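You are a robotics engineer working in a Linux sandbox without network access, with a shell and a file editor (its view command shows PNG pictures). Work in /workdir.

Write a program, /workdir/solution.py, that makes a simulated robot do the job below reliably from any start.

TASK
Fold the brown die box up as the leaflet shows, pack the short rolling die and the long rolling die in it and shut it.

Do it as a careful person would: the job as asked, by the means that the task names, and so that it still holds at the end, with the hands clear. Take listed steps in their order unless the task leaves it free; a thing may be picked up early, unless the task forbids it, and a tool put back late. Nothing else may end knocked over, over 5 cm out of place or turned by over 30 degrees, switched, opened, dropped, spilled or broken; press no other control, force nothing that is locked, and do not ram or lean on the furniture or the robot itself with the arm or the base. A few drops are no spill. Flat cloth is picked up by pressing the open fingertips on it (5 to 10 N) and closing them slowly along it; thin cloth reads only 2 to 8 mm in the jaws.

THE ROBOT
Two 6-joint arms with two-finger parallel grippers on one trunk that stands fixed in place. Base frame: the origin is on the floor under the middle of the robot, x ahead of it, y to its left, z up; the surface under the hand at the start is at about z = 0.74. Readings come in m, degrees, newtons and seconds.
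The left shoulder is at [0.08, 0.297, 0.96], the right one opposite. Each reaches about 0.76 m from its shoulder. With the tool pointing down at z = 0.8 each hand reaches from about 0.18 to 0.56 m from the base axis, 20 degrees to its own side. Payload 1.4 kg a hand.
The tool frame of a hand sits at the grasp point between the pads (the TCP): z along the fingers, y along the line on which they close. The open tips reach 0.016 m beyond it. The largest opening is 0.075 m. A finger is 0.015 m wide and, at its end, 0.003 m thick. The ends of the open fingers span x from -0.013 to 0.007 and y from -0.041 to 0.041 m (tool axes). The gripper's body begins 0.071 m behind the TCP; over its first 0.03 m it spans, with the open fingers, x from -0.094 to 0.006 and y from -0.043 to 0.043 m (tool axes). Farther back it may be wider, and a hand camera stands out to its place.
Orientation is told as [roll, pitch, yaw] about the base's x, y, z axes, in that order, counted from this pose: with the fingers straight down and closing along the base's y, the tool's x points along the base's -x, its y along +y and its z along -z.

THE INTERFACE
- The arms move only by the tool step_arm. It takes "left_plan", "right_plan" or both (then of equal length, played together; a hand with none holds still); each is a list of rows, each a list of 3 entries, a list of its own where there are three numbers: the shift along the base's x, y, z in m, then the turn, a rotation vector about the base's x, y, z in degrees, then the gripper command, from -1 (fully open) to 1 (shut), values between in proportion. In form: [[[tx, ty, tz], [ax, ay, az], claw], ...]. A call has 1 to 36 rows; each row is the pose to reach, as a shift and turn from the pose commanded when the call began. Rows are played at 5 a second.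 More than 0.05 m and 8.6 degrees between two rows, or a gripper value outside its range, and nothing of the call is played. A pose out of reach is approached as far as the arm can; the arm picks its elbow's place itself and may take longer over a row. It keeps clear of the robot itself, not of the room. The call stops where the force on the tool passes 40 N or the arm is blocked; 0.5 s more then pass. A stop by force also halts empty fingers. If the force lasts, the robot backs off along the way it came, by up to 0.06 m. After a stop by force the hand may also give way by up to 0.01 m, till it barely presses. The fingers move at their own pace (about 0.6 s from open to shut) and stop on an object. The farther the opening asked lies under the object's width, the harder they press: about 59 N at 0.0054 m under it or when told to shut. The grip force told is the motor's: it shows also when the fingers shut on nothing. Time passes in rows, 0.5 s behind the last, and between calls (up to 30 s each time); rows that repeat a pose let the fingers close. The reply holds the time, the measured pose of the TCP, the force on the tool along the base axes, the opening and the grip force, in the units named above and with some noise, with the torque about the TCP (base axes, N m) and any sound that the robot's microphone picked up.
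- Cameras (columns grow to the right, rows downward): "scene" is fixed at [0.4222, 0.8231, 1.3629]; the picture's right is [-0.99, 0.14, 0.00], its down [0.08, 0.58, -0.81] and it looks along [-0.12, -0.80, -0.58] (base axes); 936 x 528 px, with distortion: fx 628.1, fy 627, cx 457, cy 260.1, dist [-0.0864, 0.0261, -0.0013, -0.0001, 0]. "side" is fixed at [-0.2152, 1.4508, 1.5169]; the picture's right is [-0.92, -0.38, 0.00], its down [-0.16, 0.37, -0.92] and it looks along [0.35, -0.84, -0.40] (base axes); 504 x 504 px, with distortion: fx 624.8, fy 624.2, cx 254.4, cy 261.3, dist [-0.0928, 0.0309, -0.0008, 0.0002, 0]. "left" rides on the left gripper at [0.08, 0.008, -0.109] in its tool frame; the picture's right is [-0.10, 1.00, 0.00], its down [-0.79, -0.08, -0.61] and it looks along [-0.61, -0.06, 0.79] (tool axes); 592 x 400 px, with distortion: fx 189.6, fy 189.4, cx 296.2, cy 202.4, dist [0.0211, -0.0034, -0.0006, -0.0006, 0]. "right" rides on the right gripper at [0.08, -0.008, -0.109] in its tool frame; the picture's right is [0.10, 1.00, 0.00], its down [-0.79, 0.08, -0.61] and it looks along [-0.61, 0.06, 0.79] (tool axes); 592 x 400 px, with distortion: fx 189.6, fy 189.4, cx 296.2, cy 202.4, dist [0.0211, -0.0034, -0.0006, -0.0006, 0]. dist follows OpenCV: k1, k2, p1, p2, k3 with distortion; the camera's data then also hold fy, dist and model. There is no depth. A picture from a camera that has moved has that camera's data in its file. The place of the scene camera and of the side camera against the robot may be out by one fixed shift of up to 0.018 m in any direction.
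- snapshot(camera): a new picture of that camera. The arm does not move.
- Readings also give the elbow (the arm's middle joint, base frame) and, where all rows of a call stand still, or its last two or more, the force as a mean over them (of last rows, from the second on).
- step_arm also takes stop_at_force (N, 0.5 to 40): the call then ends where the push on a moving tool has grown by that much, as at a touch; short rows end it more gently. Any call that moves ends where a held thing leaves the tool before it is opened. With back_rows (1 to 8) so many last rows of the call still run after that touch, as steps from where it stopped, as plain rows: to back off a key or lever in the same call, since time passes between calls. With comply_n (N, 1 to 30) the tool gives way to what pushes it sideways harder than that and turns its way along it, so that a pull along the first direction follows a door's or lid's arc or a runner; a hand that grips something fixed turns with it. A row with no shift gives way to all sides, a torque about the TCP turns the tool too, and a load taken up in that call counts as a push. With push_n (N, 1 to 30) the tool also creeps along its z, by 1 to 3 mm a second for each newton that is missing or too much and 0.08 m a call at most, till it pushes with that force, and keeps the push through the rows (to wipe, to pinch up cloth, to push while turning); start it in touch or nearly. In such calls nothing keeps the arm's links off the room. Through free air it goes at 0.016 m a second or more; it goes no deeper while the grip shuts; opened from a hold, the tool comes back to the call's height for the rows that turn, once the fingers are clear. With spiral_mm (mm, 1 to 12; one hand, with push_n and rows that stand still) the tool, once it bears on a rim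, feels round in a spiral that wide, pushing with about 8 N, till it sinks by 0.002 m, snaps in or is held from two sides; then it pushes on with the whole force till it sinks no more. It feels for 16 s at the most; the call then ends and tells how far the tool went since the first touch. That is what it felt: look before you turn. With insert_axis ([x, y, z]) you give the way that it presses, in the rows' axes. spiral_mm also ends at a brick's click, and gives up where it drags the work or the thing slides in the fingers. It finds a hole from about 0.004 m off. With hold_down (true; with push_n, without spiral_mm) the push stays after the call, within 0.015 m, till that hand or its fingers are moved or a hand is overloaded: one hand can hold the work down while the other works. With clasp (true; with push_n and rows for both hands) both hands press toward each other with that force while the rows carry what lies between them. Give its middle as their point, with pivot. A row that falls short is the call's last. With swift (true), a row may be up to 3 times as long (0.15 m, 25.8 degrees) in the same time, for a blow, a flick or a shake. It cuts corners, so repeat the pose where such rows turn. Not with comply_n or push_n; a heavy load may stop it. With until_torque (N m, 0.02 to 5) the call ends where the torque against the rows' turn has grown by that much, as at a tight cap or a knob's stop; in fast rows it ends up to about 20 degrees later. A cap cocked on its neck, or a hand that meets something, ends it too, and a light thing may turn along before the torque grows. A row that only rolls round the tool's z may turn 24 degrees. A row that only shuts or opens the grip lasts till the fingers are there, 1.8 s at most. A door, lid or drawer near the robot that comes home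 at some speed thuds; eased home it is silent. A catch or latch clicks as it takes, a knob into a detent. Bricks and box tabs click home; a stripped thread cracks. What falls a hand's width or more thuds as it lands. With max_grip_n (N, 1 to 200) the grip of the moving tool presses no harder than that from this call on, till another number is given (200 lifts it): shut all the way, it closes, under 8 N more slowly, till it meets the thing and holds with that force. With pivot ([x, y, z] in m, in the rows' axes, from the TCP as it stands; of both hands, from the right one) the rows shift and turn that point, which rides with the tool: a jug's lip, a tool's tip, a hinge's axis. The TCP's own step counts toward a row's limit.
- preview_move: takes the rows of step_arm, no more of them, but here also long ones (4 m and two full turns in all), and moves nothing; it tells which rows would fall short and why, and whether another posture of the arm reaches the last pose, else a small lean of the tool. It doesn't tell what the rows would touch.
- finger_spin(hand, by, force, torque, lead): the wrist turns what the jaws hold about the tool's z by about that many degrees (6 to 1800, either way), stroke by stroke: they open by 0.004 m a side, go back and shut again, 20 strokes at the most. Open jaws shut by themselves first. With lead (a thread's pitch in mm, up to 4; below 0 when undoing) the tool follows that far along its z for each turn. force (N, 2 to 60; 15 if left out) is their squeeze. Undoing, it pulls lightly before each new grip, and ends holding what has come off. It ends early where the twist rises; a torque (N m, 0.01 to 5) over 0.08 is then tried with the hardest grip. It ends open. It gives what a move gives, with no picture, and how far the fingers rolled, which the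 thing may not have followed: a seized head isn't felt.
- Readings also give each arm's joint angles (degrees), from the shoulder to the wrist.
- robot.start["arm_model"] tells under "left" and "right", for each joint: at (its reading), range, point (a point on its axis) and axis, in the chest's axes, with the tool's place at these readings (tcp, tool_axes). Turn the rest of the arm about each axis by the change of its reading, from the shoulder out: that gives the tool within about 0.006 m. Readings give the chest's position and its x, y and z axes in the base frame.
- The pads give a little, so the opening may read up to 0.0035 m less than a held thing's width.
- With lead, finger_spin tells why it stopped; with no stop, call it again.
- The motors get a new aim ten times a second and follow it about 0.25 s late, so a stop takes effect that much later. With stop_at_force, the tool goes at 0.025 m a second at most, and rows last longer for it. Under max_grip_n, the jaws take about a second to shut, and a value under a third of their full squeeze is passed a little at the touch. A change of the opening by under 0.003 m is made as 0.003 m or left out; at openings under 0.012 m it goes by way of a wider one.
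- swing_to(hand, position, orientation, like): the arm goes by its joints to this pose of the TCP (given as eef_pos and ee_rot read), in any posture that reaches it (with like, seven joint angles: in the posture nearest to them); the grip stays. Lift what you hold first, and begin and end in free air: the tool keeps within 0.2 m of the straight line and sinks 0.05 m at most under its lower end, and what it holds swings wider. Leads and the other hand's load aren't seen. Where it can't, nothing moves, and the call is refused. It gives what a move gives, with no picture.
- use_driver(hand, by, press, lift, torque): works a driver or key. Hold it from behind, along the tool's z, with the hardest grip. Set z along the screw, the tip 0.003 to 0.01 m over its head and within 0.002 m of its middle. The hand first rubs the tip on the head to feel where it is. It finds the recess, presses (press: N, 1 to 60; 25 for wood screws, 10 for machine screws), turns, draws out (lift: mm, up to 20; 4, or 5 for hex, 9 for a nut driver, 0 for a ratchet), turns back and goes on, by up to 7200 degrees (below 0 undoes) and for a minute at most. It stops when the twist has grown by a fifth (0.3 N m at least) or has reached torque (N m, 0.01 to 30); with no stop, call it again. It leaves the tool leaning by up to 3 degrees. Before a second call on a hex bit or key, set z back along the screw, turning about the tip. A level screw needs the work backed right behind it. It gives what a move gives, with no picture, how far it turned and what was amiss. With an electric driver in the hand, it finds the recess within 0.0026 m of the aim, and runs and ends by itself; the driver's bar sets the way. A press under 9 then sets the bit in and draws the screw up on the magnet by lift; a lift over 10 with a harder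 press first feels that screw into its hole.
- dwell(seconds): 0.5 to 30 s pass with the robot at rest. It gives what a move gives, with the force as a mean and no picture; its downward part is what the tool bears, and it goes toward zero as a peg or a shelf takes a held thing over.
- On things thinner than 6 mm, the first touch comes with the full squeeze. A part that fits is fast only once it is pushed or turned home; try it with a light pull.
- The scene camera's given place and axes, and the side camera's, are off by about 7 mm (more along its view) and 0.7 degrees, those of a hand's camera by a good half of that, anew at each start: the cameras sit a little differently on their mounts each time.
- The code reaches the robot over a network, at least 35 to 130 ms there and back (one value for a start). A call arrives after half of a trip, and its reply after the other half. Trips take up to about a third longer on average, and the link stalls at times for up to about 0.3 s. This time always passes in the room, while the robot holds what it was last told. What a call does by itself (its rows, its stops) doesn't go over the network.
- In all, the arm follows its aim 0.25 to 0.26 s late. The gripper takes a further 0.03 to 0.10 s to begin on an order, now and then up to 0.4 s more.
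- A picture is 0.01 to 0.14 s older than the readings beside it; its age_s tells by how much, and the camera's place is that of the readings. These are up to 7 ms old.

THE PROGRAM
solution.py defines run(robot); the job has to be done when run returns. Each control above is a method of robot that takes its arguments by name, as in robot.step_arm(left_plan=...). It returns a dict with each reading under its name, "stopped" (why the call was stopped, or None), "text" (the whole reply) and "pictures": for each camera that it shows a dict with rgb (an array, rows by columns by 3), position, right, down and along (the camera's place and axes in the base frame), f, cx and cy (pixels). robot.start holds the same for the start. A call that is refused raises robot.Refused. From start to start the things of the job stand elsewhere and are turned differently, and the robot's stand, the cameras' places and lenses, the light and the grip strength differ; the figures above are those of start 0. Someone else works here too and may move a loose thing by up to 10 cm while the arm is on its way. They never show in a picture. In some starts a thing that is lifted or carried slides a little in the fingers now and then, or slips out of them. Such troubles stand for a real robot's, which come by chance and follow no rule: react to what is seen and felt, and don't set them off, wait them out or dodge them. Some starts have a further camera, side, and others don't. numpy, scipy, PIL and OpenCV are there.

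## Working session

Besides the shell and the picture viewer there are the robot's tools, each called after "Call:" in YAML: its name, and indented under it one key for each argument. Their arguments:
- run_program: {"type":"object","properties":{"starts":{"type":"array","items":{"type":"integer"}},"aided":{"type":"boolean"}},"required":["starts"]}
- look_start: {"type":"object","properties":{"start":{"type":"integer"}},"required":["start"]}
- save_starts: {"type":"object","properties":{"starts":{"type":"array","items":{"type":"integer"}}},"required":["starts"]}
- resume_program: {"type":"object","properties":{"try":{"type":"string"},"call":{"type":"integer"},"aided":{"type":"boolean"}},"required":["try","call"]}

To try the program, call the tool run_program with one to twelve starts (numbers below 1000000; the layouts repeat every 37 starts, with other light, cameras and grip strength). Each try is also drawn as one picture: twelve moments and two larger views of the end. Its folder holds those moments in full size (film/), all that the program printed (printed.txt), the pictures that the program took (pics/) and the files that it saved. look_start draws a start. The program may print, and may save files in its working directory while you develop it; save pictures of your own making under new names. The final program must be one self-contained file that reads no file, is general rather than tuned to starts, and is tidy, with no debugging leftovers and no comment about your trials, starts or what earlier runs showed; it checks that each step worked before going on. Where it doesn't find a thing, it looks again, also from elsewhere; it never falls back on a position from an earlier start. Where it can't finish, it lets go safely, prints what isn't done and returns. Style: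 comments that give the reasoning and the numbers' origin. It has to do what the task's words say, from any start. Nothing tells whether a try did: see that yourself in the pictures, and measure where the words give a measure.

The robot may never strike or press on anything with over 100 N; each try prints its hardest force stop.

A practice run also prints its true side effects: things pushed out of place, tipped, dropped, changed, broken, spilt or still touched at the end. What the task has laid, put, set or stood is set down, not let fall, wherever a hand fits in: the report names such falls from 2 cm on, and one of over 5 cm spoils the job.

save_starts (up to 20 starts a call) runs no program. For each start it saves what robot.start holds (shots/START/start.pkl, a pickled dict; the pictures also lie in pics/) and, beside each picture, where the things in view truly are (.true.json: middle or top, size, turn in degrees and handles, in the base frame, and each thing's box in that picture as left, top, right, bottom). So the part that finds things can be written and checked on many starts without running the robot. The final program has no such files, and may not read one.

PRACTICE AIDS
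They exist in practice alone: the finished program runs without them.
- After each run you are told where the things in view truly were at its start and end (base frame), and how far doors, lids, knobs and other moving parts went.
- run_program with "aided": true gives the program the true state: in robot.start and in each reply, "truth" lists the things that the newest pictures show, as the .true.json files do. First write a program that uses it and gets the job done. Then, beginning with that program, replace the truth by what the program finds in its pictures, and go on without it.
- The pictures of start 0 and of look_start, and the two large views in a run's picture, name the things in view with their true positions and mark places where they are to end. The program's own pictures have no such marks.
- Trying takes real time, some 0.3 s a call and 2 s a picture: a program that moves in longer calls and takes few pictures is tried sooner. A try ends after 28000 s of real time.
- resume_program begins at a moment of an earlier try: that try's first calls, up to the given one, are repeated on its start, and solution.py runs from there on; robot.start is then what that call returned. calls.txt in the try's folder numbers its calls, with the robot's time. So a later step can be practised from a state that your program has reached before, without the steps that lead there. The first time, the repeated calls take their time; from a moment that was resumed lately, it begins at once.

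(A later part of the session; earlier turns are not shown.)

View /workdir/v/blank.png

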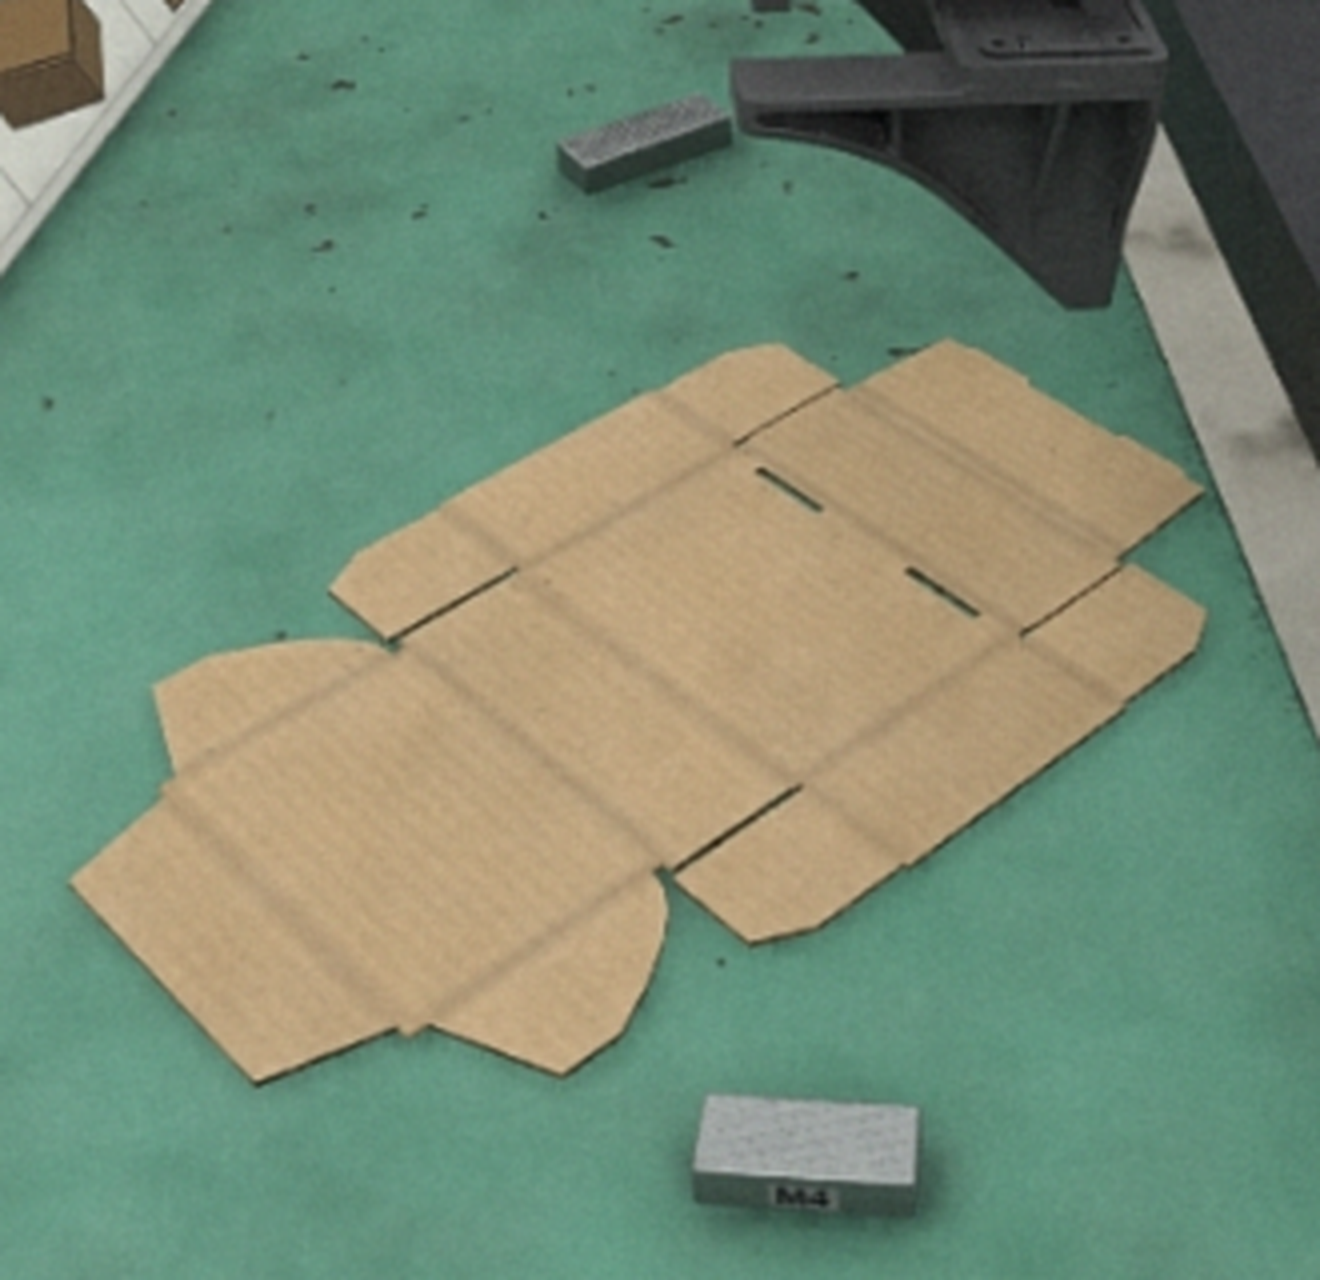

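```bash
cd /workdir; ls; ls src runs | head -80; wc -l src/*.py
```

```text
cam.py
dry.py
fit0.py
geo.py
last.sh
lib0.py
lib1.py
mk.py
mont.py
old
pics
runs
shots
solution.py
src
start0
tips.py
top.py
v
runs:
003_start22
004_start0
005_start22
006_start22
007_start22
008_start22
009_start22
010_start22
011_start22
012_start22
013_start22
014_start22
015_start22
016_start22
017_start22
018_start22
019_start22

src:
10_base.py
dev.py
e5.py
ops.py
  235 src/10_base.py
   42 src/dev.py
    5 src/e5.py
   64 src/ops.py
  346 total
```

```bash
cd /workdir; cat src/10_base.py
```

```text
from collections import namedtuple

import cv2
import numpy as np
from scipy.optimize import least_squares
from scipy.spatial.transform import Rotation

TABLE = 740.0
SIDE = {"left": 1, "right": -1}


class Trouble(Exception):
    """A step did not work."""


# ------------------------------------------------------------------ geometry

def sin(a):
    return np.sin(np.radians(a))


def cos(a):
    return np.cos(np.radians(a))


def heading(v):
    return np.degrees(np.arctan2(v[1], v[0]))


def wrap(a):
    return (a + 180) % 360 - 180


def vec(*a):
    return np.array(a, float)


def turn(rotvec):
    return Rotation.from_rotvec(rotvec, degrees=True).as_matrix()


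def rot(axis, a):
    c, s = cos(a), sin(a)
    return np.array({"x": [[1, 0, 0], [0, c, -s], [0, s, c]],
                     "y": [[c, 0, s], [0, 1, 0], [-s, 0, c]],
                     "z": [[c, -s, 0], [s, c, 0], [0, 0, 1]]}[axis])


def rotvec(R):
    return Rotation.from_matrix(R).as_rotvec(degrees=True)


def rpy(roll=0, pitch=0, yaw=0):
    """Tool axes for the robot's roll, pitch and yaw (all zero: fingers down)."""
    return rot("z", yaw) @ rot("y", pitch) @ rot("x", roll) @ np.diag([-1.0, 1, -1])


# An aim for one hand: the point midway between the fingertips, the tool axes,
# the opening, and the force that the fingers are to exert there.
Aim = namedtuple("Aim", "p R gap force")
TIP = vec(-3, 0, 16)    # that point in the tool frame
OPEN = 75.0


class Frame:
    """A place and heading on the table; z counts from the table top."""

    def __init__(self, x, y, yaw):
        self.p, self.yaw, self.R = vec(x, y, TABLE), yaw, rot("z", yaw)

    def world(self, local):
        return self.p + np.asarray(local, float) @ self.R.T

    def local(self, world):
        return (world - self.p) @ self.R

    def sub(self, u, v, yaw):
        return Frame(*self.world((u, v, 0))[:2], self.yaw + yaw)

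    def aim(self, point, R, gap=0.0, finger=0, force=(0, 0, 0)):
        """Put the middle (finger 0) or the pad's end of one finger (+1, -1) at a local point."""
        R = self.R @ R
        return Aim(self.world(point) - R[:, 1] * finger * max(gap, 0) / 2, R, gap, self.R @ force)


def between(a, b, t):
    return Aim(a.p + t * (b.p - a.p), turn(t * rotvec(b.R @ a.R.T)) @ a.R,
               a.gap + t * (b.gap - a.gap), a.force + t * (b.force - a.force))


# ---------------------------------------------------------------------- arms

# Link lengths as robot.start["arm_model"] gives them.
BASE, SHOULDER, UPPER, FORE, WRIST = vec(60, 300, 960), 20, 264, vec(245, 0, 60), 74
HAND = vec(44, 0, 166.3)    # TCP from the wrist centre, tool axes
LIMITS = np.array([[-150, -88, 16, -88, -88, -118], [150, 118, 175, 88, 88, 118]], float)
# Joint stiffness (N m / rad) and the lag that friction leaves (degrees), from
# comparing commands with readings.
STIFFNESS = vec(80, 80, 80, 10, 10, 10)
LAG = vec(0.4, 0.95, 0.65, 0.7, 0.6, 0.45)
FLEX = 0.13     # give behind the motors, unseen in the readings, as a share of the motors' own


def chain(side, q):
    """Points on the six joint axes, the axes, the TCP and the tool axes."""
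    p, A = BASE * [1, side, 1], np.eye(3)
    points, axes = [], []
    links = vec(0, 0, 0), vec(SHOULDER, 0, 0), vec(0, 0, UPPER), FORE, vec(WRIST, 0, 0), vec(0, 0, 0)
    for link, axis, angle in zip(links, "zyyyzx", q - vec(0, 0, 90, 0, 0, 0)):
        p = p + A @ link
        points.append(p)
        axes.append(A[:, "xyz".index(axis)])
        A = A @ rot(axis, angle)
    R = A @ rot("y", 90)
    return np.array(points), np.array(axes), p + R @ HAND, R


def joints(side, tcp, R):
    """Joint angles for a pose, elbow up; None where the arm does not get there."""
    x, z = R[:, 0], R[:, 2]
    w = tcp - R @ HAND - BASE * [1, side, 1]
    q1 = heading(w)
    out, across = rot("z", q1)[:, :2].T
    d = vec(z @ out, z[2])
    q5 = heading((np.hypot(*d), z @ across))
    d /= np.hypot(*d)
    r, h = vec(w @ out - SHOULDER, w[2]) - WRIST * d
    fore = np.linalg.norm(FORE)
    c = (r * r + h * h - UPPER ** 2 - fore ** 2) / (2 * UPPER * fore)
    if abs(c) > 1:
        return None
    bend = np.degrees(np.arccos(c))
    q2 = heading((h, r)) - heading((UPPER + fore * c, fore * sin(bend)))
    q3 = bend + heading(FORE[::2])
    q4 = wrap(90 - heading(d) - q2 - q3)
    x0 = np.cross(across, d[0] * out + vec(0, 0, d[1]))
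    return vec(q1, q2, q3, q4, q5, heading((x0 @ x, np.cross(x0, x) @ z)))


class Arm:
    """One arm, with what is known of the gap between its readings and the truth."""

    def __init__(self, name, reading):
        self.name, self.side = name, SIDE[name]
        self.zero = np.zeros(6)     # true joint angles less the read ones
        self.tool = np.zeros(3)     # true TCP, tool axes
        self.restart(reading)

    def restart(self, reading):
        """Take the measured pose for the commanded one, as the robot does at the start and after a stop."""
        self.read(reading)
        self.command = self.tcp, self.R
        self.q_aim, self.drift, self.give = self.q, np.zeros(6), np.zeros(6)
        self.aim = self.where()

    def read(self, reading):
        self.tcp = 1000 * np.array(reading[self.name + "_eef_pos"])
        self.R = rpy(*reading[self.name + "_ee_rot"])
        self.gap = 1000 * reading[self.name + "_finger_gap"]
        self.force = np.array(reading[self.name + "_wrist_force"])
        self.q = joints(self.side, self.tcp, self.R)

    def forward(self, q):
        _, _, p, R = chain(self.side, q + self.zero)
        return p + R @ (self.tool + TIP), R

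    def where(self):
        return Aim(*self.forward(self.q - FLEX * self.give), min(self.gap, OPEN), np.zeros(3))

    def inverse(self, aim):
        q = joints(self.side, aim.p - aim.R @ (self.tool + TIP), aim.R)
        if q is None or (q - self.zero < LIMITS[0]).any() or (q - self.zero > LIMITS[1]).any():
            return None
        return q - self.zero

    def lead(self, aim):
        """The pose to command: each joint is led by its friction and by the give under the wanted force."""
        q = self.inverse(aim)
        if q is None:
            raise Trouble("the %s hand does not reach %s" % (self.name, aim.p.round()))
        self.drift = np.clip(self.drift + (q - self.q_aim) / 0.12, -1, 1)
        self.q_aim, self.aim = q, aim
        points, axes, _, _ = chain(self.side, q + self.zero)
        self.give = np.degrees(np.cross(axes, aim.p - points) @ aim.force / 1000 / STIFFNESS)
        return chain(self.side, q + self.drift * LAG + (1 + FLEX) * self.give)[2:]

    def path(self, aims, step):
        """Rows along straight lines through the aims, at most `step` mm apart."""
        rows, a = [], self.aim
        for b in aims:
            n = max(np.linalg.norm(b.p - a.p) / step, np.linalg.norm(rotvec(b.R @ a.R.T)) / min(6, step),
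                    np.linalg.norm(b.force - a.force) / 2, abs(b.gap - a.gap) / (3 * step), 1)
            n = int(np.ceil(n - 0.01))
            rows += [between(a, b, (i + 1) / n) for i in range(n)]
            a = b
        return rows


class Robot:
    """The two arms behind the robot's calls."""

    def __init__(self, link):
        self.link = link
        self.left, self.right = Arm("left", link.start), Arm("right", link.start)
        self.arms = self.left, self.right

    def read(self, reply):
        for arm in self.arms:
            arm.read(reply)

    def play(self, rows, **options):
        """Play the rows of one arm or of both; the shorter list rests on its last row."""
        n = max(map(len, rows.values()))
        for first in range(0, n, 36):
            plans = {}
            for arm, aims in rows.items():
                p0, R0 = arm.command
                plan = plans[arm.name + "_plan"] = []
                for i in range(first, min(n, first + 36)):
                    aim = aims[min(i, len(aims) - 1)]
                    p, R = arm.command = arm.lead(aim)
                    plan.append([((p - p0) / 1000).tolist(), rotvec(R @ R0.T).tolist(),
                                 float(np.clip(1 - 2 * aim.gap / OPEN, -1, 1))])
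            reply = self.link.step_arm(**plans, **options)
            self.read(reply)
            short = [str(reply[key]) for key in reply if "out of reach" in key]
            if reply["stopped"] or short:
                raise Trouble(reply["stopped"] or short[0])

    def move(self, *moves, step=25, **options):
        """moves: (arm, aim, aim, ...) for one arm or for both."""
        self.play({arm: arm.path(aims, step) for arm, *aims in moves}, **options)

    def wait(self, seconds):
        self.read(self.link.dwell(seconds=seconds))
```

```bash
cd /workdir; cat src/dev.py src/ops.py src/e5.py mk.py dry.py last.sh
```

```text
# ---- development layer
import pickle,sys,re
LOG=open('log.txt','w')
def log(*a): print(*[np.round(x,1).tolist() if isinstance(x,(np.ndarray,float)) else x for x in a],file=LOG,flush=True)
SH={'left side':'Ls','right side':'Rs','left front ear':'Lf','right front ear':'Rf','left back ear':'Lb','right back ear':'Rb','front wall':'F','wall top':'T','inner wall':'I','back wall':'B','lid':'Lid','left lid wing':'Lw','right lid wing':'Rw','lid flap':'Fl'}
CAL={'left':(np.array([0.74,2.09,-0.4,1.07,-0.63,-2.06]),np.array([1.08,-3.21,-12.06])-[4.5,-2.8,-5.1]),'right':(np.array([-0.65,2.44,-1.24,1.54,1.93,-0.45]),np.array([-3.59,-2.55,-1.89])-[-.5,-1.1,4.8])}
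class Link:
    """logs every call"""
    def __init__(s,r): s.r=r; s.start=r.start; s.n=0; s.th={}; s.rec=[]; s.bot=None; s.tag=''; s.prev={}; s.note(r.start); s.Refused=r.Refused
    def note(s,r):
        for t in r.get('truth',[]): s.th[t['name']]=t
        s.fresh={t['name'] for t in r.get('truth',[])}
    def ang(s,k): return s.th['brown die box '+{v:k for k,v in SH.items()}[k]]['now']
    def expect(s,f):
        if type(s.r).__name__=='Fake': s.r.setbox(f); s.note(s.r.reply())
    def box(s):
        b=s.th['brown die box']; return Frame(b['centre'][0]*1000,b['centre'][1]*1000,b['yaw']+90)
    def state(s,full=False):
        if not s.th: return ''
        b=s.th['brown die box']; now={v:round(s.ang(v)) for k,v in SH.items() if 'brown die box '+k in s.th}
        now['@']='%d,%d,%d d%d t%d'%(*np.round(np.array(b['centre'])*1000-[0,0,741]),b['yaw']+90,b['tilt'])
        o=' '.join('%s=%s'%kv for kv in now.items() if full or kv[1]!=s.prev.get(kv[0],0)); s.prev=now; return o
    def __getattr__(s,name):
        def call(**k):
            r=getattr(s.r,name)(**k); s.n+=1; s.note(r); b=s.bot
            e=dict(n=s.n,name=name,tag=s.tag,th=dict(s.th),fresh=s.fresh,r={k:v for k,v in r.items() if k not in('pictures','text','truth')})
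            if name=='snapshot': e['cam']=k['camera']; e['pic']=r['pictures'][k['camera']]
            elif name!='preview_move':
                b.read(r); o=[]
                for a in b.arms:
                    if a.name+'_plan' in k: o.append('%s%d,%d,%d F%d,%d,%d'%(a.name[0],*np.round(a.where().p-a.aim.p),*np.round(a.force))+(' g%.0f'%a.gap if 1<a.gap<72 else ''))
                x=[l[:110] for l in r['text'].split('\n') if l and not re.match('(left|right)(_| joints)|chest|t:|truth|stops so',l)]
                log(s.n,s.tag or name[:5],*o,s.state(),*x); s.tag=''
            e['arms']=pickle.dumps([{**a.__dict__,'aim':tuple(a.aim)} for a in b.arms]); s.rec.append(e); pickle.dump(s.rec,open('rec.pkl','wb')); return r
        return call
def setup(robot):
    L=Link(robot); b=L.bot=Robot(L)
    for a in b.arms: a.zero,a.tool=CAL[a.name]; a.restart(robot.start) if not STATE else 0
    if STATE:
        L.n,th,arms=pickle.loads(STATE); L.th={**th,**L.th}
        for a,d in zip(b.arms,pickle.loads(arms)): a.__dict__.update(d); a.aim=Aim(*a.aim)
    return L,b
WORLD=Frame(0,0,0)
def up(a,h): return a._replace(p=a.p+[0,0,h],force=np.zeros(3))
def park(arm,gap=0): return WORLD.aim((330,290*arm.side,170),rpy(),gap)
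def aligned(box):
    return box.sub(0,0,-90*round(box.yaw/90))
def press(F,x,y,lean,N=22,side=0): return F.aim((x,y,3),rpy(lean),0,0,(0,side,-N))
def drag(L,b,box,goal):
    d=wrap(goal.yaw-box.yaw); rows={}
    def at(arm,t,N):
        f=Frame(*(box.p+t*(goal.p-box.p))[:2],box.yaw+t*d); a=-box.yaw-d/2
        return f.world(rot('z',a)@[0,95*arm.side,3])
    for arm in b.arms:
        R=rpy(-10*arm.side); pts=[at(arm,t,0) for t in np.linspace(0,1,12)]
        g=np.gradient(pts,axis=0); g/=np.linalg.norm(g,axis=1)[:,None]
        rows[arm]=[Aim(p,R,0,8*(.35*e-[0,0,1])) for p,e in zip(pts,g)]
    b.move(*[(a,up(r[0],40)) for a,r in rows.items()])
    b.move(*[(a,up(r[0],0),r[0]._replace(force=vec(0,0,-8))) for a,r in rows.items()],step=8)
    L.tag='drag'; b.move(*[(a,*r) for a,r in rows.items()],step=8); L.expect(goal)
    b.move(*[(a,r[-1]._replace(force=vec(0,0,-8)),up(r[-1],0),up(r[-1],40)) for a,r in rows.items()],step=8)
def prise(L,b,W,H,F,hinge,length,radial,lift,angle,x=0):
    s=W.side; R=rpy(-12*s); hold=H.aim; dz=0
    at=lambda out,w,f=(0,0),gap=OPEN: F.aim((x,s*(hinge+out),w+dz),R,gap,s,(0,s*f[0],f[1]))
    b.move((W,at(length+11,25)))
    L.tag='touch'; b.move((W,at(length+11,0),at(length+11,0,(0,-7))),step=8); dz=W.where().p[2]-W.aim.p[2]
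    L.tag='slide'; b.move((W,at(length+11,0,(-1,-3)),at(length-1,0,(-3.5,-3)),at(length-1,0,(-radial,-2))),(H,hold._replace(force=hold.force+F.R@[0,s*radial/2,0])),step=3)
    r=length-1; arc=[]
    for a in np.linspace(0,angle,17)[1:]:
        t=lift*min(1,a/18); arc.append(at(r*cos(a),r*sin(a),(-radial*cos(a)-t*sin(a),-radial*sin(a)+t*cos(a))))
    L.tag='prise'; b.move((W,*arc),step=6); b.wait(2)
    h=r*sin(angle*.7)
    L.tag='off'; b.move((W,at(r*cos(angle*.7),h,(-2,0)),at(length+12,h),at(length+16,h+5,gap=0)),(H,hold),step=6)
def side(L,b,W,H):
    s=W.side; F=aligned(L.box())
    hold=press(F,0,-30*s,25*s)
    b.move((H,up(hold,70)),(W,F.aim((0,s*142,70),rpy(-12*s),OPEN,s)))
    L.tag='hold'; b.move((H,up(hold,0),hold),step=8)
    prise(L,b,W,H,F,76.5,53.2,9,4,40)
    def at(a,tilt,t=0,r=43): return F.aim((0,s*(76.5+r*cos(a)+4*sin(a)),1.5+r*sin(a)-2*cos(a)),rpy(-tilt*s),0,0,(0,-s*t*sin(a),t*cos(a)))
    L.tag='under'; b.move((W,at(5,40,0,66),at(5,40)),step=6)
    L.tag='fold'; b.move((W,*[at(a,np.interp(a,[30,90],[40,22]),np.interp(a,[10,40],[0,3.5])) for a in np.linspace(10,140,20)]),step=6)
    b.wait(8)
    L.tag='back'; b.move((W,*[at(a,22,np.interp(a,[80,130],[0,3])) for a in np.linspace(130,60,8)],up(at(50,22,0,55),40)),(H,up(hold,0)),step=8)
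    b.move((H,up(hold,70)))
def swivel(L,b,goal):
    box=L.box(); F=aligned(box); d=wrap(goal.yaw-box.yaw); W=b.right if d>0 else b.left; O=b.left if d>0 else b.right; s=W.side
    G=goal.sub(0,0,F.yaw-box.yaw)
    at=lambda f,w,gap: f.aim((-10,s*81,w),rpy(-5*s,-25),gap)
    b.move((W,at(F,80,40)),(O,park(O)))
    L.tag='clamp'; b.move((W,at(F,28,40),at(F,28,0),at(F,28,0)),step=10)
    fr=lambda t: Frame(*(F.p+t*(G.p-F.p))[:2],F.yaw+t*d)
    L.tag='swivel'; b.move((W,*[at(fr(t),29,0) for t in np.linspace(0,1,20)]),step=12)
    L.expect(goal); L.tag='free'; b.move((W,at(G,28,30),at(G,28,30),at(G,90,30)),step=10)
def ear(L,b,W,F,side,end=152,hold=6):
    """W's side is the end of the box, side=+1 far, -1 near"""
    s=W.side; R=rpy(0,-40,-90*s); r=36; f=-s*side   # f: the finger that pushes
    def at(a,t=0,w=30):
        n=vec(side*cos(a),s*sin(a),0); e=vec(-side*sin(a),s*cos(a),0)
        p=vec(side*80,s*53.2,w)+r*e+1.5*n+[0,s*5.4,0]+vec(side*3*np.clip(cos(a)*1.5+1,0,1),0,0)
        gap=max(82.5-side*p[0],20) if a>100 else 50
        return F.aim(p,R,gap,f,-t*n*([0,1,0] if a>100 else 1))
    L.tag='e-in'; b.move((W,at(-20,0,75))); b.move((W,at(-20)),step=10)
    L.tag='ear'; b.move((W,*[at(a,np.interp(a,[0,20],[0,2])) for a in np.linspace(-10,end,20)]),step=6)
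    b.wait(hold)
    L.tag='e-back'; b.move((W,*[at(a) for a in np.linspace(end-10,65,8)],at(60,0,75)),step=8)
def run(robot):
    L,b=setup(robot)
    side(L,b,b.right,b.left)
    swivel(L,b,Frame(390,0,90))
    L.snapshot(camera='right'); L.snapshot(camera='scene')
import sys,pickle,glob
st=None
if len(sys.argv)>2:
    d=glob.glob('runs/%03d_*'%int(sys.argv[2]))[0]; rec=pickle.load(open(d+'/rec.pkl','rb'))
    r=rec[-1] if len(sys.argv)<4 else [r for r in rec if r['n']==int(sys.argv[3])][0]; st=pickle.dumps((r['n'],r['th'],r['arms'])); print(d,r['n'],r['tag'])
open('solution.py','w').write('STATE=%r\n'%st+''.join(open(f).read()+'\n' for f in sorted(glob.glob('src/[0-9]*.py'))+['src/dev.py','src/ops.py',sys.argv[1]]))
"""dry run of solution.py on an ideal robot: reach, row limits, arm-to-arm clearance"""
import numpy as np,pickle,os,sys,copy
from geo import truth
src=open('solution.py').read(); th0=truth(22); st0=pickle.load(open('shots/22/start.pkl','rb'))
os.makedirs('/tmp/dry',exist_ok=True); os.chdir('/tmp/dry')
G={'__name__':'sol'}; exec(compile(src,'solution.py','exec'),G)
from scipy.spatial.transform import Rotation as Ro
def seg(a,b,r,n): return [(*(np.array(a)+t*(np.array(b)-a)),r) for t in np.linspace(0,1,n)]
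def hand(gap):
    s=seg([-44,0,-166],[-44,0,-110],33,4)+seg([80,0,-109],[80,0,-109],22,1)+seg([0,0,-140],[70,0,-115],8,5)
    for x in (-79,-55,-33,-9): s+=seg([x,-30,-86],[x,30,-86],17,4)
    for f in (-1,1):
        for d,x0,t in ((3,-9,3),(12,-17,5),(25,-28,7),(38,-38,10),(50,-49,14),(65,-65,19)): s+=seg([2-t/4,f*(gap+t)/2,16-d],[x0,f*(gap+t)/2,16-d],t/2+1,2+d//10)
    return np.array(s)
def spheres(side,p,R,gap):
    q=G['joints'](side,p,R); pts=G['chain'](side,q)[0]; h=hand(gap); h[:,:3]=h[:,:3]@R.T+p
    return np.vstack([h,seg(pts[1],pts[2],38,8),seg(pts[2],pts[3],35,9),seg(pts[3],pts[4],36,4)]),q
class Fake:
    class Refused(Exception): pass
    def __init__(s):
        s.th=copy.deepcopy(th0); s.t=0; s.c={h:[np.array(st0[h+'_eef_pos'])*1000,G['rpy'](*st0[h+'_ee_rot']),75] for h in('left','right')}
        if G['STATE']:
            n,s.th,arms=pickle.loads(G['STATE'])
            for d in pickle.loads(arms): s.c[d['name']]=[*d['command'],max(d['aim'][2],0)]
        s.start=s.reply()
    def setbox(s,f): s.th['brown die box']={**s.th['brown die box'],'centre':[f.p[0]/1000,f.p[1]/1000,.741],'yaw':f.yaw-90}
    def reply(s,text=''):
        r=dict(stopped=None,text=text,truth=list(s.th.values()),pictures=st0['pictures'],t=s.t)
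        for h,(p,R,g) in s.c.items():
            r[h+'_eef_pos']=p/1000; r[h+'_ee_rot']=Ro.from_matrix(R@np.diag([-1.,1,-1])).as_euler('xyz',degrees=True); r[h+'_finger_gap']=g/1000; r[h+'_wrist_force']=np.zeros(3); r[h+'_gripper_force']=0
        return r
    def step_arm(s,**k):
        c0=dict(s.c); plans={h:k[h+'_plan'] for h in s.c if h+'_plan' in k}; cl=1e9; mg=1e9; low=1e9
        for i in range(len(list(plans.values())[0])):
            for h,pl in plans.items():
                t,a,g=pl[i]; n=[c0[h][0]+np.array(t)*1000,G['turn'](a)@c0[h][1],37.5*(1-g)]
                if np.linalg.norm(n[0]-s.c[h][0])>50 or np.linalg.norm(G['rotvec'](n[1]@s.c[h][1].T))>8.6: print('ROW TOO LONG',i,h,np.linalg.norm(n[0]-s.c[h][0]),np.linalg.norm(G['rotvec'](n[1]@s.c[h][1].T)))
                s.c[h]=n
            (A,qa),(B,qb)=spheres(1,*s.c['left']),spheres(-1,*s.c['right'])
            cl=min(cl,(np.linalg.norm(A[:,None,:3]-B[None,:,:3],axis=2)-A[:,None,3]-B[None,:,3]).min())
            for h,q in(('left',qa),('right',qb)):
                if h in plans: mg=min(mg,(q-G['LIMITS'][0]).min(),(G['LIMITS'][1]-q).min())
        s.t+=.2*(i+1)+.6; return s.reply('clear %d margin %d T%d'%(cl,mg,s.t))
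    def dwell(s,seconds): s.t+=seconds; return s.reply()
    def snapshot(s,camera): return s.reply()
try: G['run'](Fake())
finally:
    import re
    for l in open('log.txt'):
        m=re.search(r'clear (-?\d+) margin (-?\d+)',l)
        if m and(len(sys.argv)>1 or int(m[1])<25 or int(m[2])<8): print(' '.join(l.split()[:2]),l[m.start():].strip())
    print('last:',l.split()[:2],l.split()[-1])
R=$(ls -d runs/* | tail -1); echo $R; tail -${1:-200} $R/log.txt; grep -A40 Traceback $R/printed.txt | tail -1
```

```bash
cd /workdir; cat cam.py geo.py fit0.py tips.py; cat old/a2.py; ls runs/019_start22 runs/019_start22/pics runs/019_start22/film
```

```text
import json,numpy as np,cv2
def load(f):
    p={k:(np.array(v) if isinstance(v,list) else v) for k,v in json.load(open(f+'.json')).items()}; p['rgb']=cv2.imread(f+'.png')[...,::-1].copy(); return p
def proj(p,P):
    P=np.asarray(P)-p['position']; d=P@p['along']; x=P@p['right']/d; y=P@p['down']/d
    r2=x*x+y*y;k1,k2,p1,p2,_=p['dist'];g=1+k1*r2+k2*r2*r2
    return np.stack([(x*g+2*p1*x*y+p2*(r2+2*x*x))*p['f']+p['cx'],(y*g+p1*(r2+2*y*y)+2*p2*x*y)*p['fy']+p['cy']],-1)
import json,glob,numpy as np,pickle,cv2
from collections import defaultdict
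def truth(s):
    th={}
    for f in glob.glob(f'shots/{s}/pics/*.true.json'):
        for t in json.load(open(f))['things']: th[t['name']]=t
    return th
def frame(th):
    b=th['brown die box']; c=np.array(b['centre'][:2])
    if 'brown die box back wall' in th and 'brown die box inner wall' in th:
        k='brown die box lid' if 'brown die box lid' in th else 'brown die box back wall'
        d=np.array(th[k]['centre'][:2])-np.array(th['brown die box inner wall']['centre'][:2]); a=np.arctan2(d[1],d[0])
    else: a=np.radians(b['yaw']+90)
    return c,a
if __name__=='__main__':
    acc=defaultdict(list)
    for s in range(37):
        th=truth(s)
        if len(th)<16: continue
        c,a=frame(th); R=np.array([[np.cos(a),np.sin(a)],[-np.sin(a),np.cos(a)]])
        for n,t in th.items():
            if 'box' not in n: continue
            for k in('centre','pivot','top','handles'):
                if k in t:
                    p=np.array(t[k]).ravel(); acc[n[14:],k].append(R@(p[:2]-c))
    for k in sorted(acc): print(k,np.round(np.mean(acc[k],0)*1000,1),np.round(np.std(acc[k],0)*1000,1),len(acc[k]))
    # rectified average
    ims=[]
    for s in [0,2,5,9,10,15,16,17,12,18,19]:
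        th=truth(s); c,a=frame(th)
        p=pickle.load(open(f'shots/{s}/start.pkl','rb'))['pictures']['scene']
        S=4
        u,v=np.meshgrid(np.arange(-200*S,280*S)/S/1000,np.arange(150*S,-150*S,-1)/S/1000)
        P=np.stack([c[0]+u*np.cos(a)-v*np.sin(a),c[1]+u*np.sin(a)+v*np.cos(a),0*u+.743],-1)-p['position']
        x=P@p['right']/(P@p['along']); y=P@p['down']/(P@p['along'])
        r2=x*x+y*y;k1,k2,p1,p2,_=p['dist'];g=1+k1*r2+k2*r2*r2
        X=(x*g+2*p1*x*y+p2*(r2+2*x*x))*p['f']+p['cx'];Y=(y*g+p1*(r2+2*y*y)+2*p2*x*y)*p['fy']+p['cy']
        im=cv2.remap(p['rgb'][...,::-1].copy(),X.astype('f4'),Y.astype('f4'),cv2.INTER_CUBIC)
        cv2.imwrite(f'v/rect{s}.png',im)
import numpy as np,cv2
from scipy.spatial.transform import Rotation as Ro
from scipy.ndimage import map_coordinates,gaussian_filter
from cam import proj
half=[(-165.5,0),(-165.5,25),(-168.5,27),(-168.5,57),(-165.5,59),(-165.5,71),(-116.5,75),(-109.7,75),(-109.7,78),None,(-111.7,80),(-111.7,119),(-92,127.8),(-54,127.8),None,(-53,129.7),(53,129.7),None,(54,127.8),(92,127.8),(111.7,119),(111.7,80),None,
 (114.5,74),(118.6,87),(130,98.5),(145,109),(162.6,118),(186,118),(203,74),None,(213,68.5),(256,56.8),(256,0)]
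def model():
    P=[];N=[]
    def seg(a,b):
        a,b=np.array(a,float),np.array(b,float); L=np.linalg.norm(b-a)
        if L<7: return
        for t in np.linspace(2.5,L-2.5,max(2,int(L/3))):
            d=(b-a)/L
            for s in(1,-1): P.append((a+t*d)*[1,s]); N.append(np.array([-d[1],d[0]])*[1,s])
    for a,b in zip(half,half[1:]):
        if a and b: seg(a,b)
    S=[(-52,23.5),(-48,23.5),(-48,60),(-52,60),(-52,23.5)]
    for a,b in zip(S,S[1:]): seg(a,b)
    P=np.array(P);N=np.array(N)
    return np.c_[P,0*P[:,0]+3]/1000,np.c_[N,0*P[:,0]]
MP,MN=model()
def moved(p,x,piv):
    R=Ro.from_rotvec(x[3:]).as_matrix(); q=dict(p); q['position']=R@(p['position']-piv)+piv+x[:3]
    for k in('right','down','along'): q[k]=R@p[k]
    return q
def fit(p,c,B,piv):
    P=MP@B.T+c; N=MN@B.T; f=p['rgb'].astype('f4'); S=gaussian_filter(f[...,0]-.7*f[...,1]-.0*f[...,2],.7); lum=gaussian_filter(f[...,1],1); x=np.zeros(6)
    for rad in (22,16,10,6,4,3,3,2,2):
        q=moved(p,x,piv); X=proj(q,P); n=proj(q,P+N*.001)-X; t=proj(q,P+np.cross(N,[0,0,1])*.001)-X; t/=np.linalg.norm(t,axis=1)[:,None]; n-=t*(n*t).sum(1)[:,None]; n/=np.linalg.norm(n,axis=1)[:,None]
        d=np.arange(-rad-1,rad+1.1,.5); Y=X[:,None]+d[None,:,None]*n[:,None]
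        v=map_coordinates(S,[Y[...,1],Y[...,0]],order=1,cval=np.nan); g=np.nan_to_num(v[:,:-2]-v[:,2:]); k=g[:,1:-1].argmax(1)+1; i=np.arange(len(k))
        a,b_,c_=g[i,k-1],g[i,k],g[i,k+1]; e=d[k+1]+.25*np.clip((a-c_)/(a-2*b_+c_-1e-9),-1,1)
        Yo=X+(e+4)[:,None]*n; out=map_coordinates(lum,[Yo[:,1],Yo[:,0]],order=1)
        ok=(b_>.35*np.percentile(b_,90))&((P-q['position'])@q['along']>.03)&(out>45)
        J=np.stack([((proj(moved(p,x+1e-5*np.eye(6)[j],piv),P)-X)*n).sum(1)/1e-5 for j in range(6)],1)
        w=ok*1.; pr=np.diag([1/.01]*3+[1/.07]*3)**2
        for it in range(5):
            dx=np.linalg.solve(J.T@(J*w[:,None])+pr,J.T@(w*e)-pr@x); r=e-J@dx; w=ok/(1+(r/(rad/5))**2)
        x=x+dx
    return x,r,ok,moved(p,x,piv),P
if __name__=='__main__':
    import pickle,sys
    from lib0 import *
    from geo import truth,frame
    c,a=frame(truth(int(sys.argv[1].split('start')[1]))); B=rot('z',np.degrees(a)); c=np.r_[c,.74]
    rec=[r for r in pickle.load(open(sys.argv[1]+'/rec.pkl','rb')) if r['tag']=='snap' and r['cam'] in SG]
    for h in SG:
      for r in rec:
        if r['cam']!=h: continue
        p=r['pic']; R=rpy(*r['r'][h+'_ee_rot']); tcp=np.array(r['r'][h+'_eef_pos'])
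        x,res,ok,q,P=fit(p,c,B,tcp)
        print(h[0],r['n'],'dTCP',np.round(x[:3]*1000,1),'dR',np.round(np.degrees(x[3:]),1),'tool',np.round(R.T@np.degrees(x[3:]),1),ok.sum(),'%.2f'%np.median(abs(res[ok])),qmeas(h,r['r']).round())
from cam import *
from lib0 import *
from scipy.ndimage import map_coordinates,gaussian_filter
from scipy.optimize import least_squares
def tip_px(p,X):
    g=gaussian_filter(p['rgb'].astype('f4').max(2),.5)
    xs=X[0]+np.arange(-14,14.01,.25); ys=X[1]+np.arange(-14,20.01,.25)
    v=map_coordinates(g,np.meshgrid(ys,xs,indexing='ij'),order=1)
    dark=np.percentile(v[-24:],15); m=v<(dark+np.median(v[:48]))/2
    n,l=cv2.connectedComponents(m.astype('u1')); k=np.bincount(l[-1][l[-1]>0]).argmax(); m=l==k
    top=np.argmax(m.sum(1)>=4); return np.array([xs[m[top+8]].mean(),ys[top]])
def mount(p,t,R,gap):
    T=np.array([[.005,y*(gap/2+.0015),.016] for y in(-1,1)]); X=proj(p,t+T@R.T); Y=np.array([tip_px(p,x) for x in X])
    s=least_squares(lambda d:(proj(p,t+(T-d)@R.T)-Y).ravel(),np.zeros(3),x_scale=.001)
    return s.x,s.fun
if __name__=='__main__':
  for h in SG:
    o=[]
    for s in range(37):
        d=pickle.load(open(f'shots/{s}/start.pkl','rb'))
        try: x,f=mount(d['pictures'][h],np.array(d[h+'_eef_pos']),rpy(*d[h+'_ee_rot']),.075)
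        except: continue
        if abs(f).max()<1: o.append(x*1000)
    print(h,len(o),np.round(np.mean(o,0),1),np.round(np.std(o,0),1))
    for r in pickle.load(open('runs/005_start22/rec.pkl','rb')) if 0 else []: pass
    d=pickle.load(open(f'shots/22/start.pkl','rb')); print(mount(d['pictures'][h],np.array(d[h+'_eef_pos']),rpy(*d[h+'_ee_rot']),.075))
from fit0 import *
from lib0 import *
from geo import truth,frame
from scipy.optimize import least_squares
import sys
c,a=frame(truth(22)); B=rot('z',np.degrees(a)); c=np.r_[c,.74]
rec=[r for d in sys.argv[1:] for r in pickle.load(open(d+'/rec.pkl','rb')) if r['tag']=='snap' and r['cam'] in SG]
def frames(h,q):
    a,j2,j3,j4,j5,j6=q; A=rot('z',a); o=[np.array([.06,.3*SG[h],.96])]; ax=[A[:,2]]; p=o[0]+A@[.02,0,0]
    o.append(p);ax.append(A[:,1]); A=A@rot('y',j2); p=p+A@[0,0,.264]; o.append(p);ax.append(A[:,1]); A=A@rot('y',j3-90); p=p+A@[.245,0,.06]; o.append(p);ax.append(A[:,1]); A=A@rot('y',j4); p=p+A@[.074,0,0]
    o.append(p);ax.append(A[:,2]); A=A@rot('z',j5); o.append(p);ax.append(A[:,0]); return np.array(o),np.array(ax),A
def grav(h,q):
    o,ax,A=frames(h,q); M=[(1.3,(o[1]+o[2])/2,1),(1.,(o[2]+o[3])/2,2),(.45,(o[3]+o[4])/2,3),(.4,o[4],4),(.7,o[4]+A@[.08,0,0],5)]
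    return np.array([sum(np.cross(p-o[j],[0,0,-9.8*m])@ax[j] for m,p,k in M if k>=j) for j in range(6)])
for h in SG:
    D=[]
    for r in rec:
        if r['cam']!=h: continue
        p=r['pic']; R=rpy(*r['r'][h+'_ee_rot']); tcp=np.array(r['r'][h+'_eef_pos'])
        x,res,ok,q,P=fit(p,c,B,tcp); qm=qmeas(h,r['r'])
        D.append((qm,tcp,R,x,grav(h,qm),np.sign(ik(h,*r['cmd'][h][:2])[0]-qm)))
    print(np.round([d[4] for d in D[:3]],2))
    def res(z,mode,pr=True):
        o=[]
        for qm,tcp,R,x,g,s in D:
            dq=z[:6].copy()
            if mode>0: dq+=z[12:18]*g
            if mode>1: dq+=z[18:24]*s
            p0,R0_=fk(h,qm); p1,R1=fk(h,qm+dq)
            o.append(np.r_[(p1-p0+R1@z[6:9]/1000-x[:3])*1000,3*(rv(R1@R0_.T)+R1@z[9:12]-np.degrees(x[3:]))])
        return np.r_[np.ravel(o),z[:6]/3,z[6:9]/3,z[9:12]/.4,z[12:]/1] if pr else np.array(o)/[1,1,1,3,3,3]
    for mode in(0,1,2):
        z=least_squares(res,np.zeros(24),args=(mode,)).x; print(h,mode,np.round(z,2).reshape(4,6)[:2+mode].tolist(),'rms',np.round(res(z,mode,False).std(0),2))
runs/019_start22:
calls.txt
film
film.png
log.txt
pics
printed.txt
rec.pkl
solution.py

runs/019_start22/film:
00_0s.png
01_13s.png
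02_22s.png
03_36s.png
04_44s.png
05_58s.png
06_64s.png
07_79s.png
08_86s.png
09_102s.png
10_110s.png
11_113s.png

runs/019_start22/pics:
052_right.json
052_right.png
053_scene.json
053_scene.png
```

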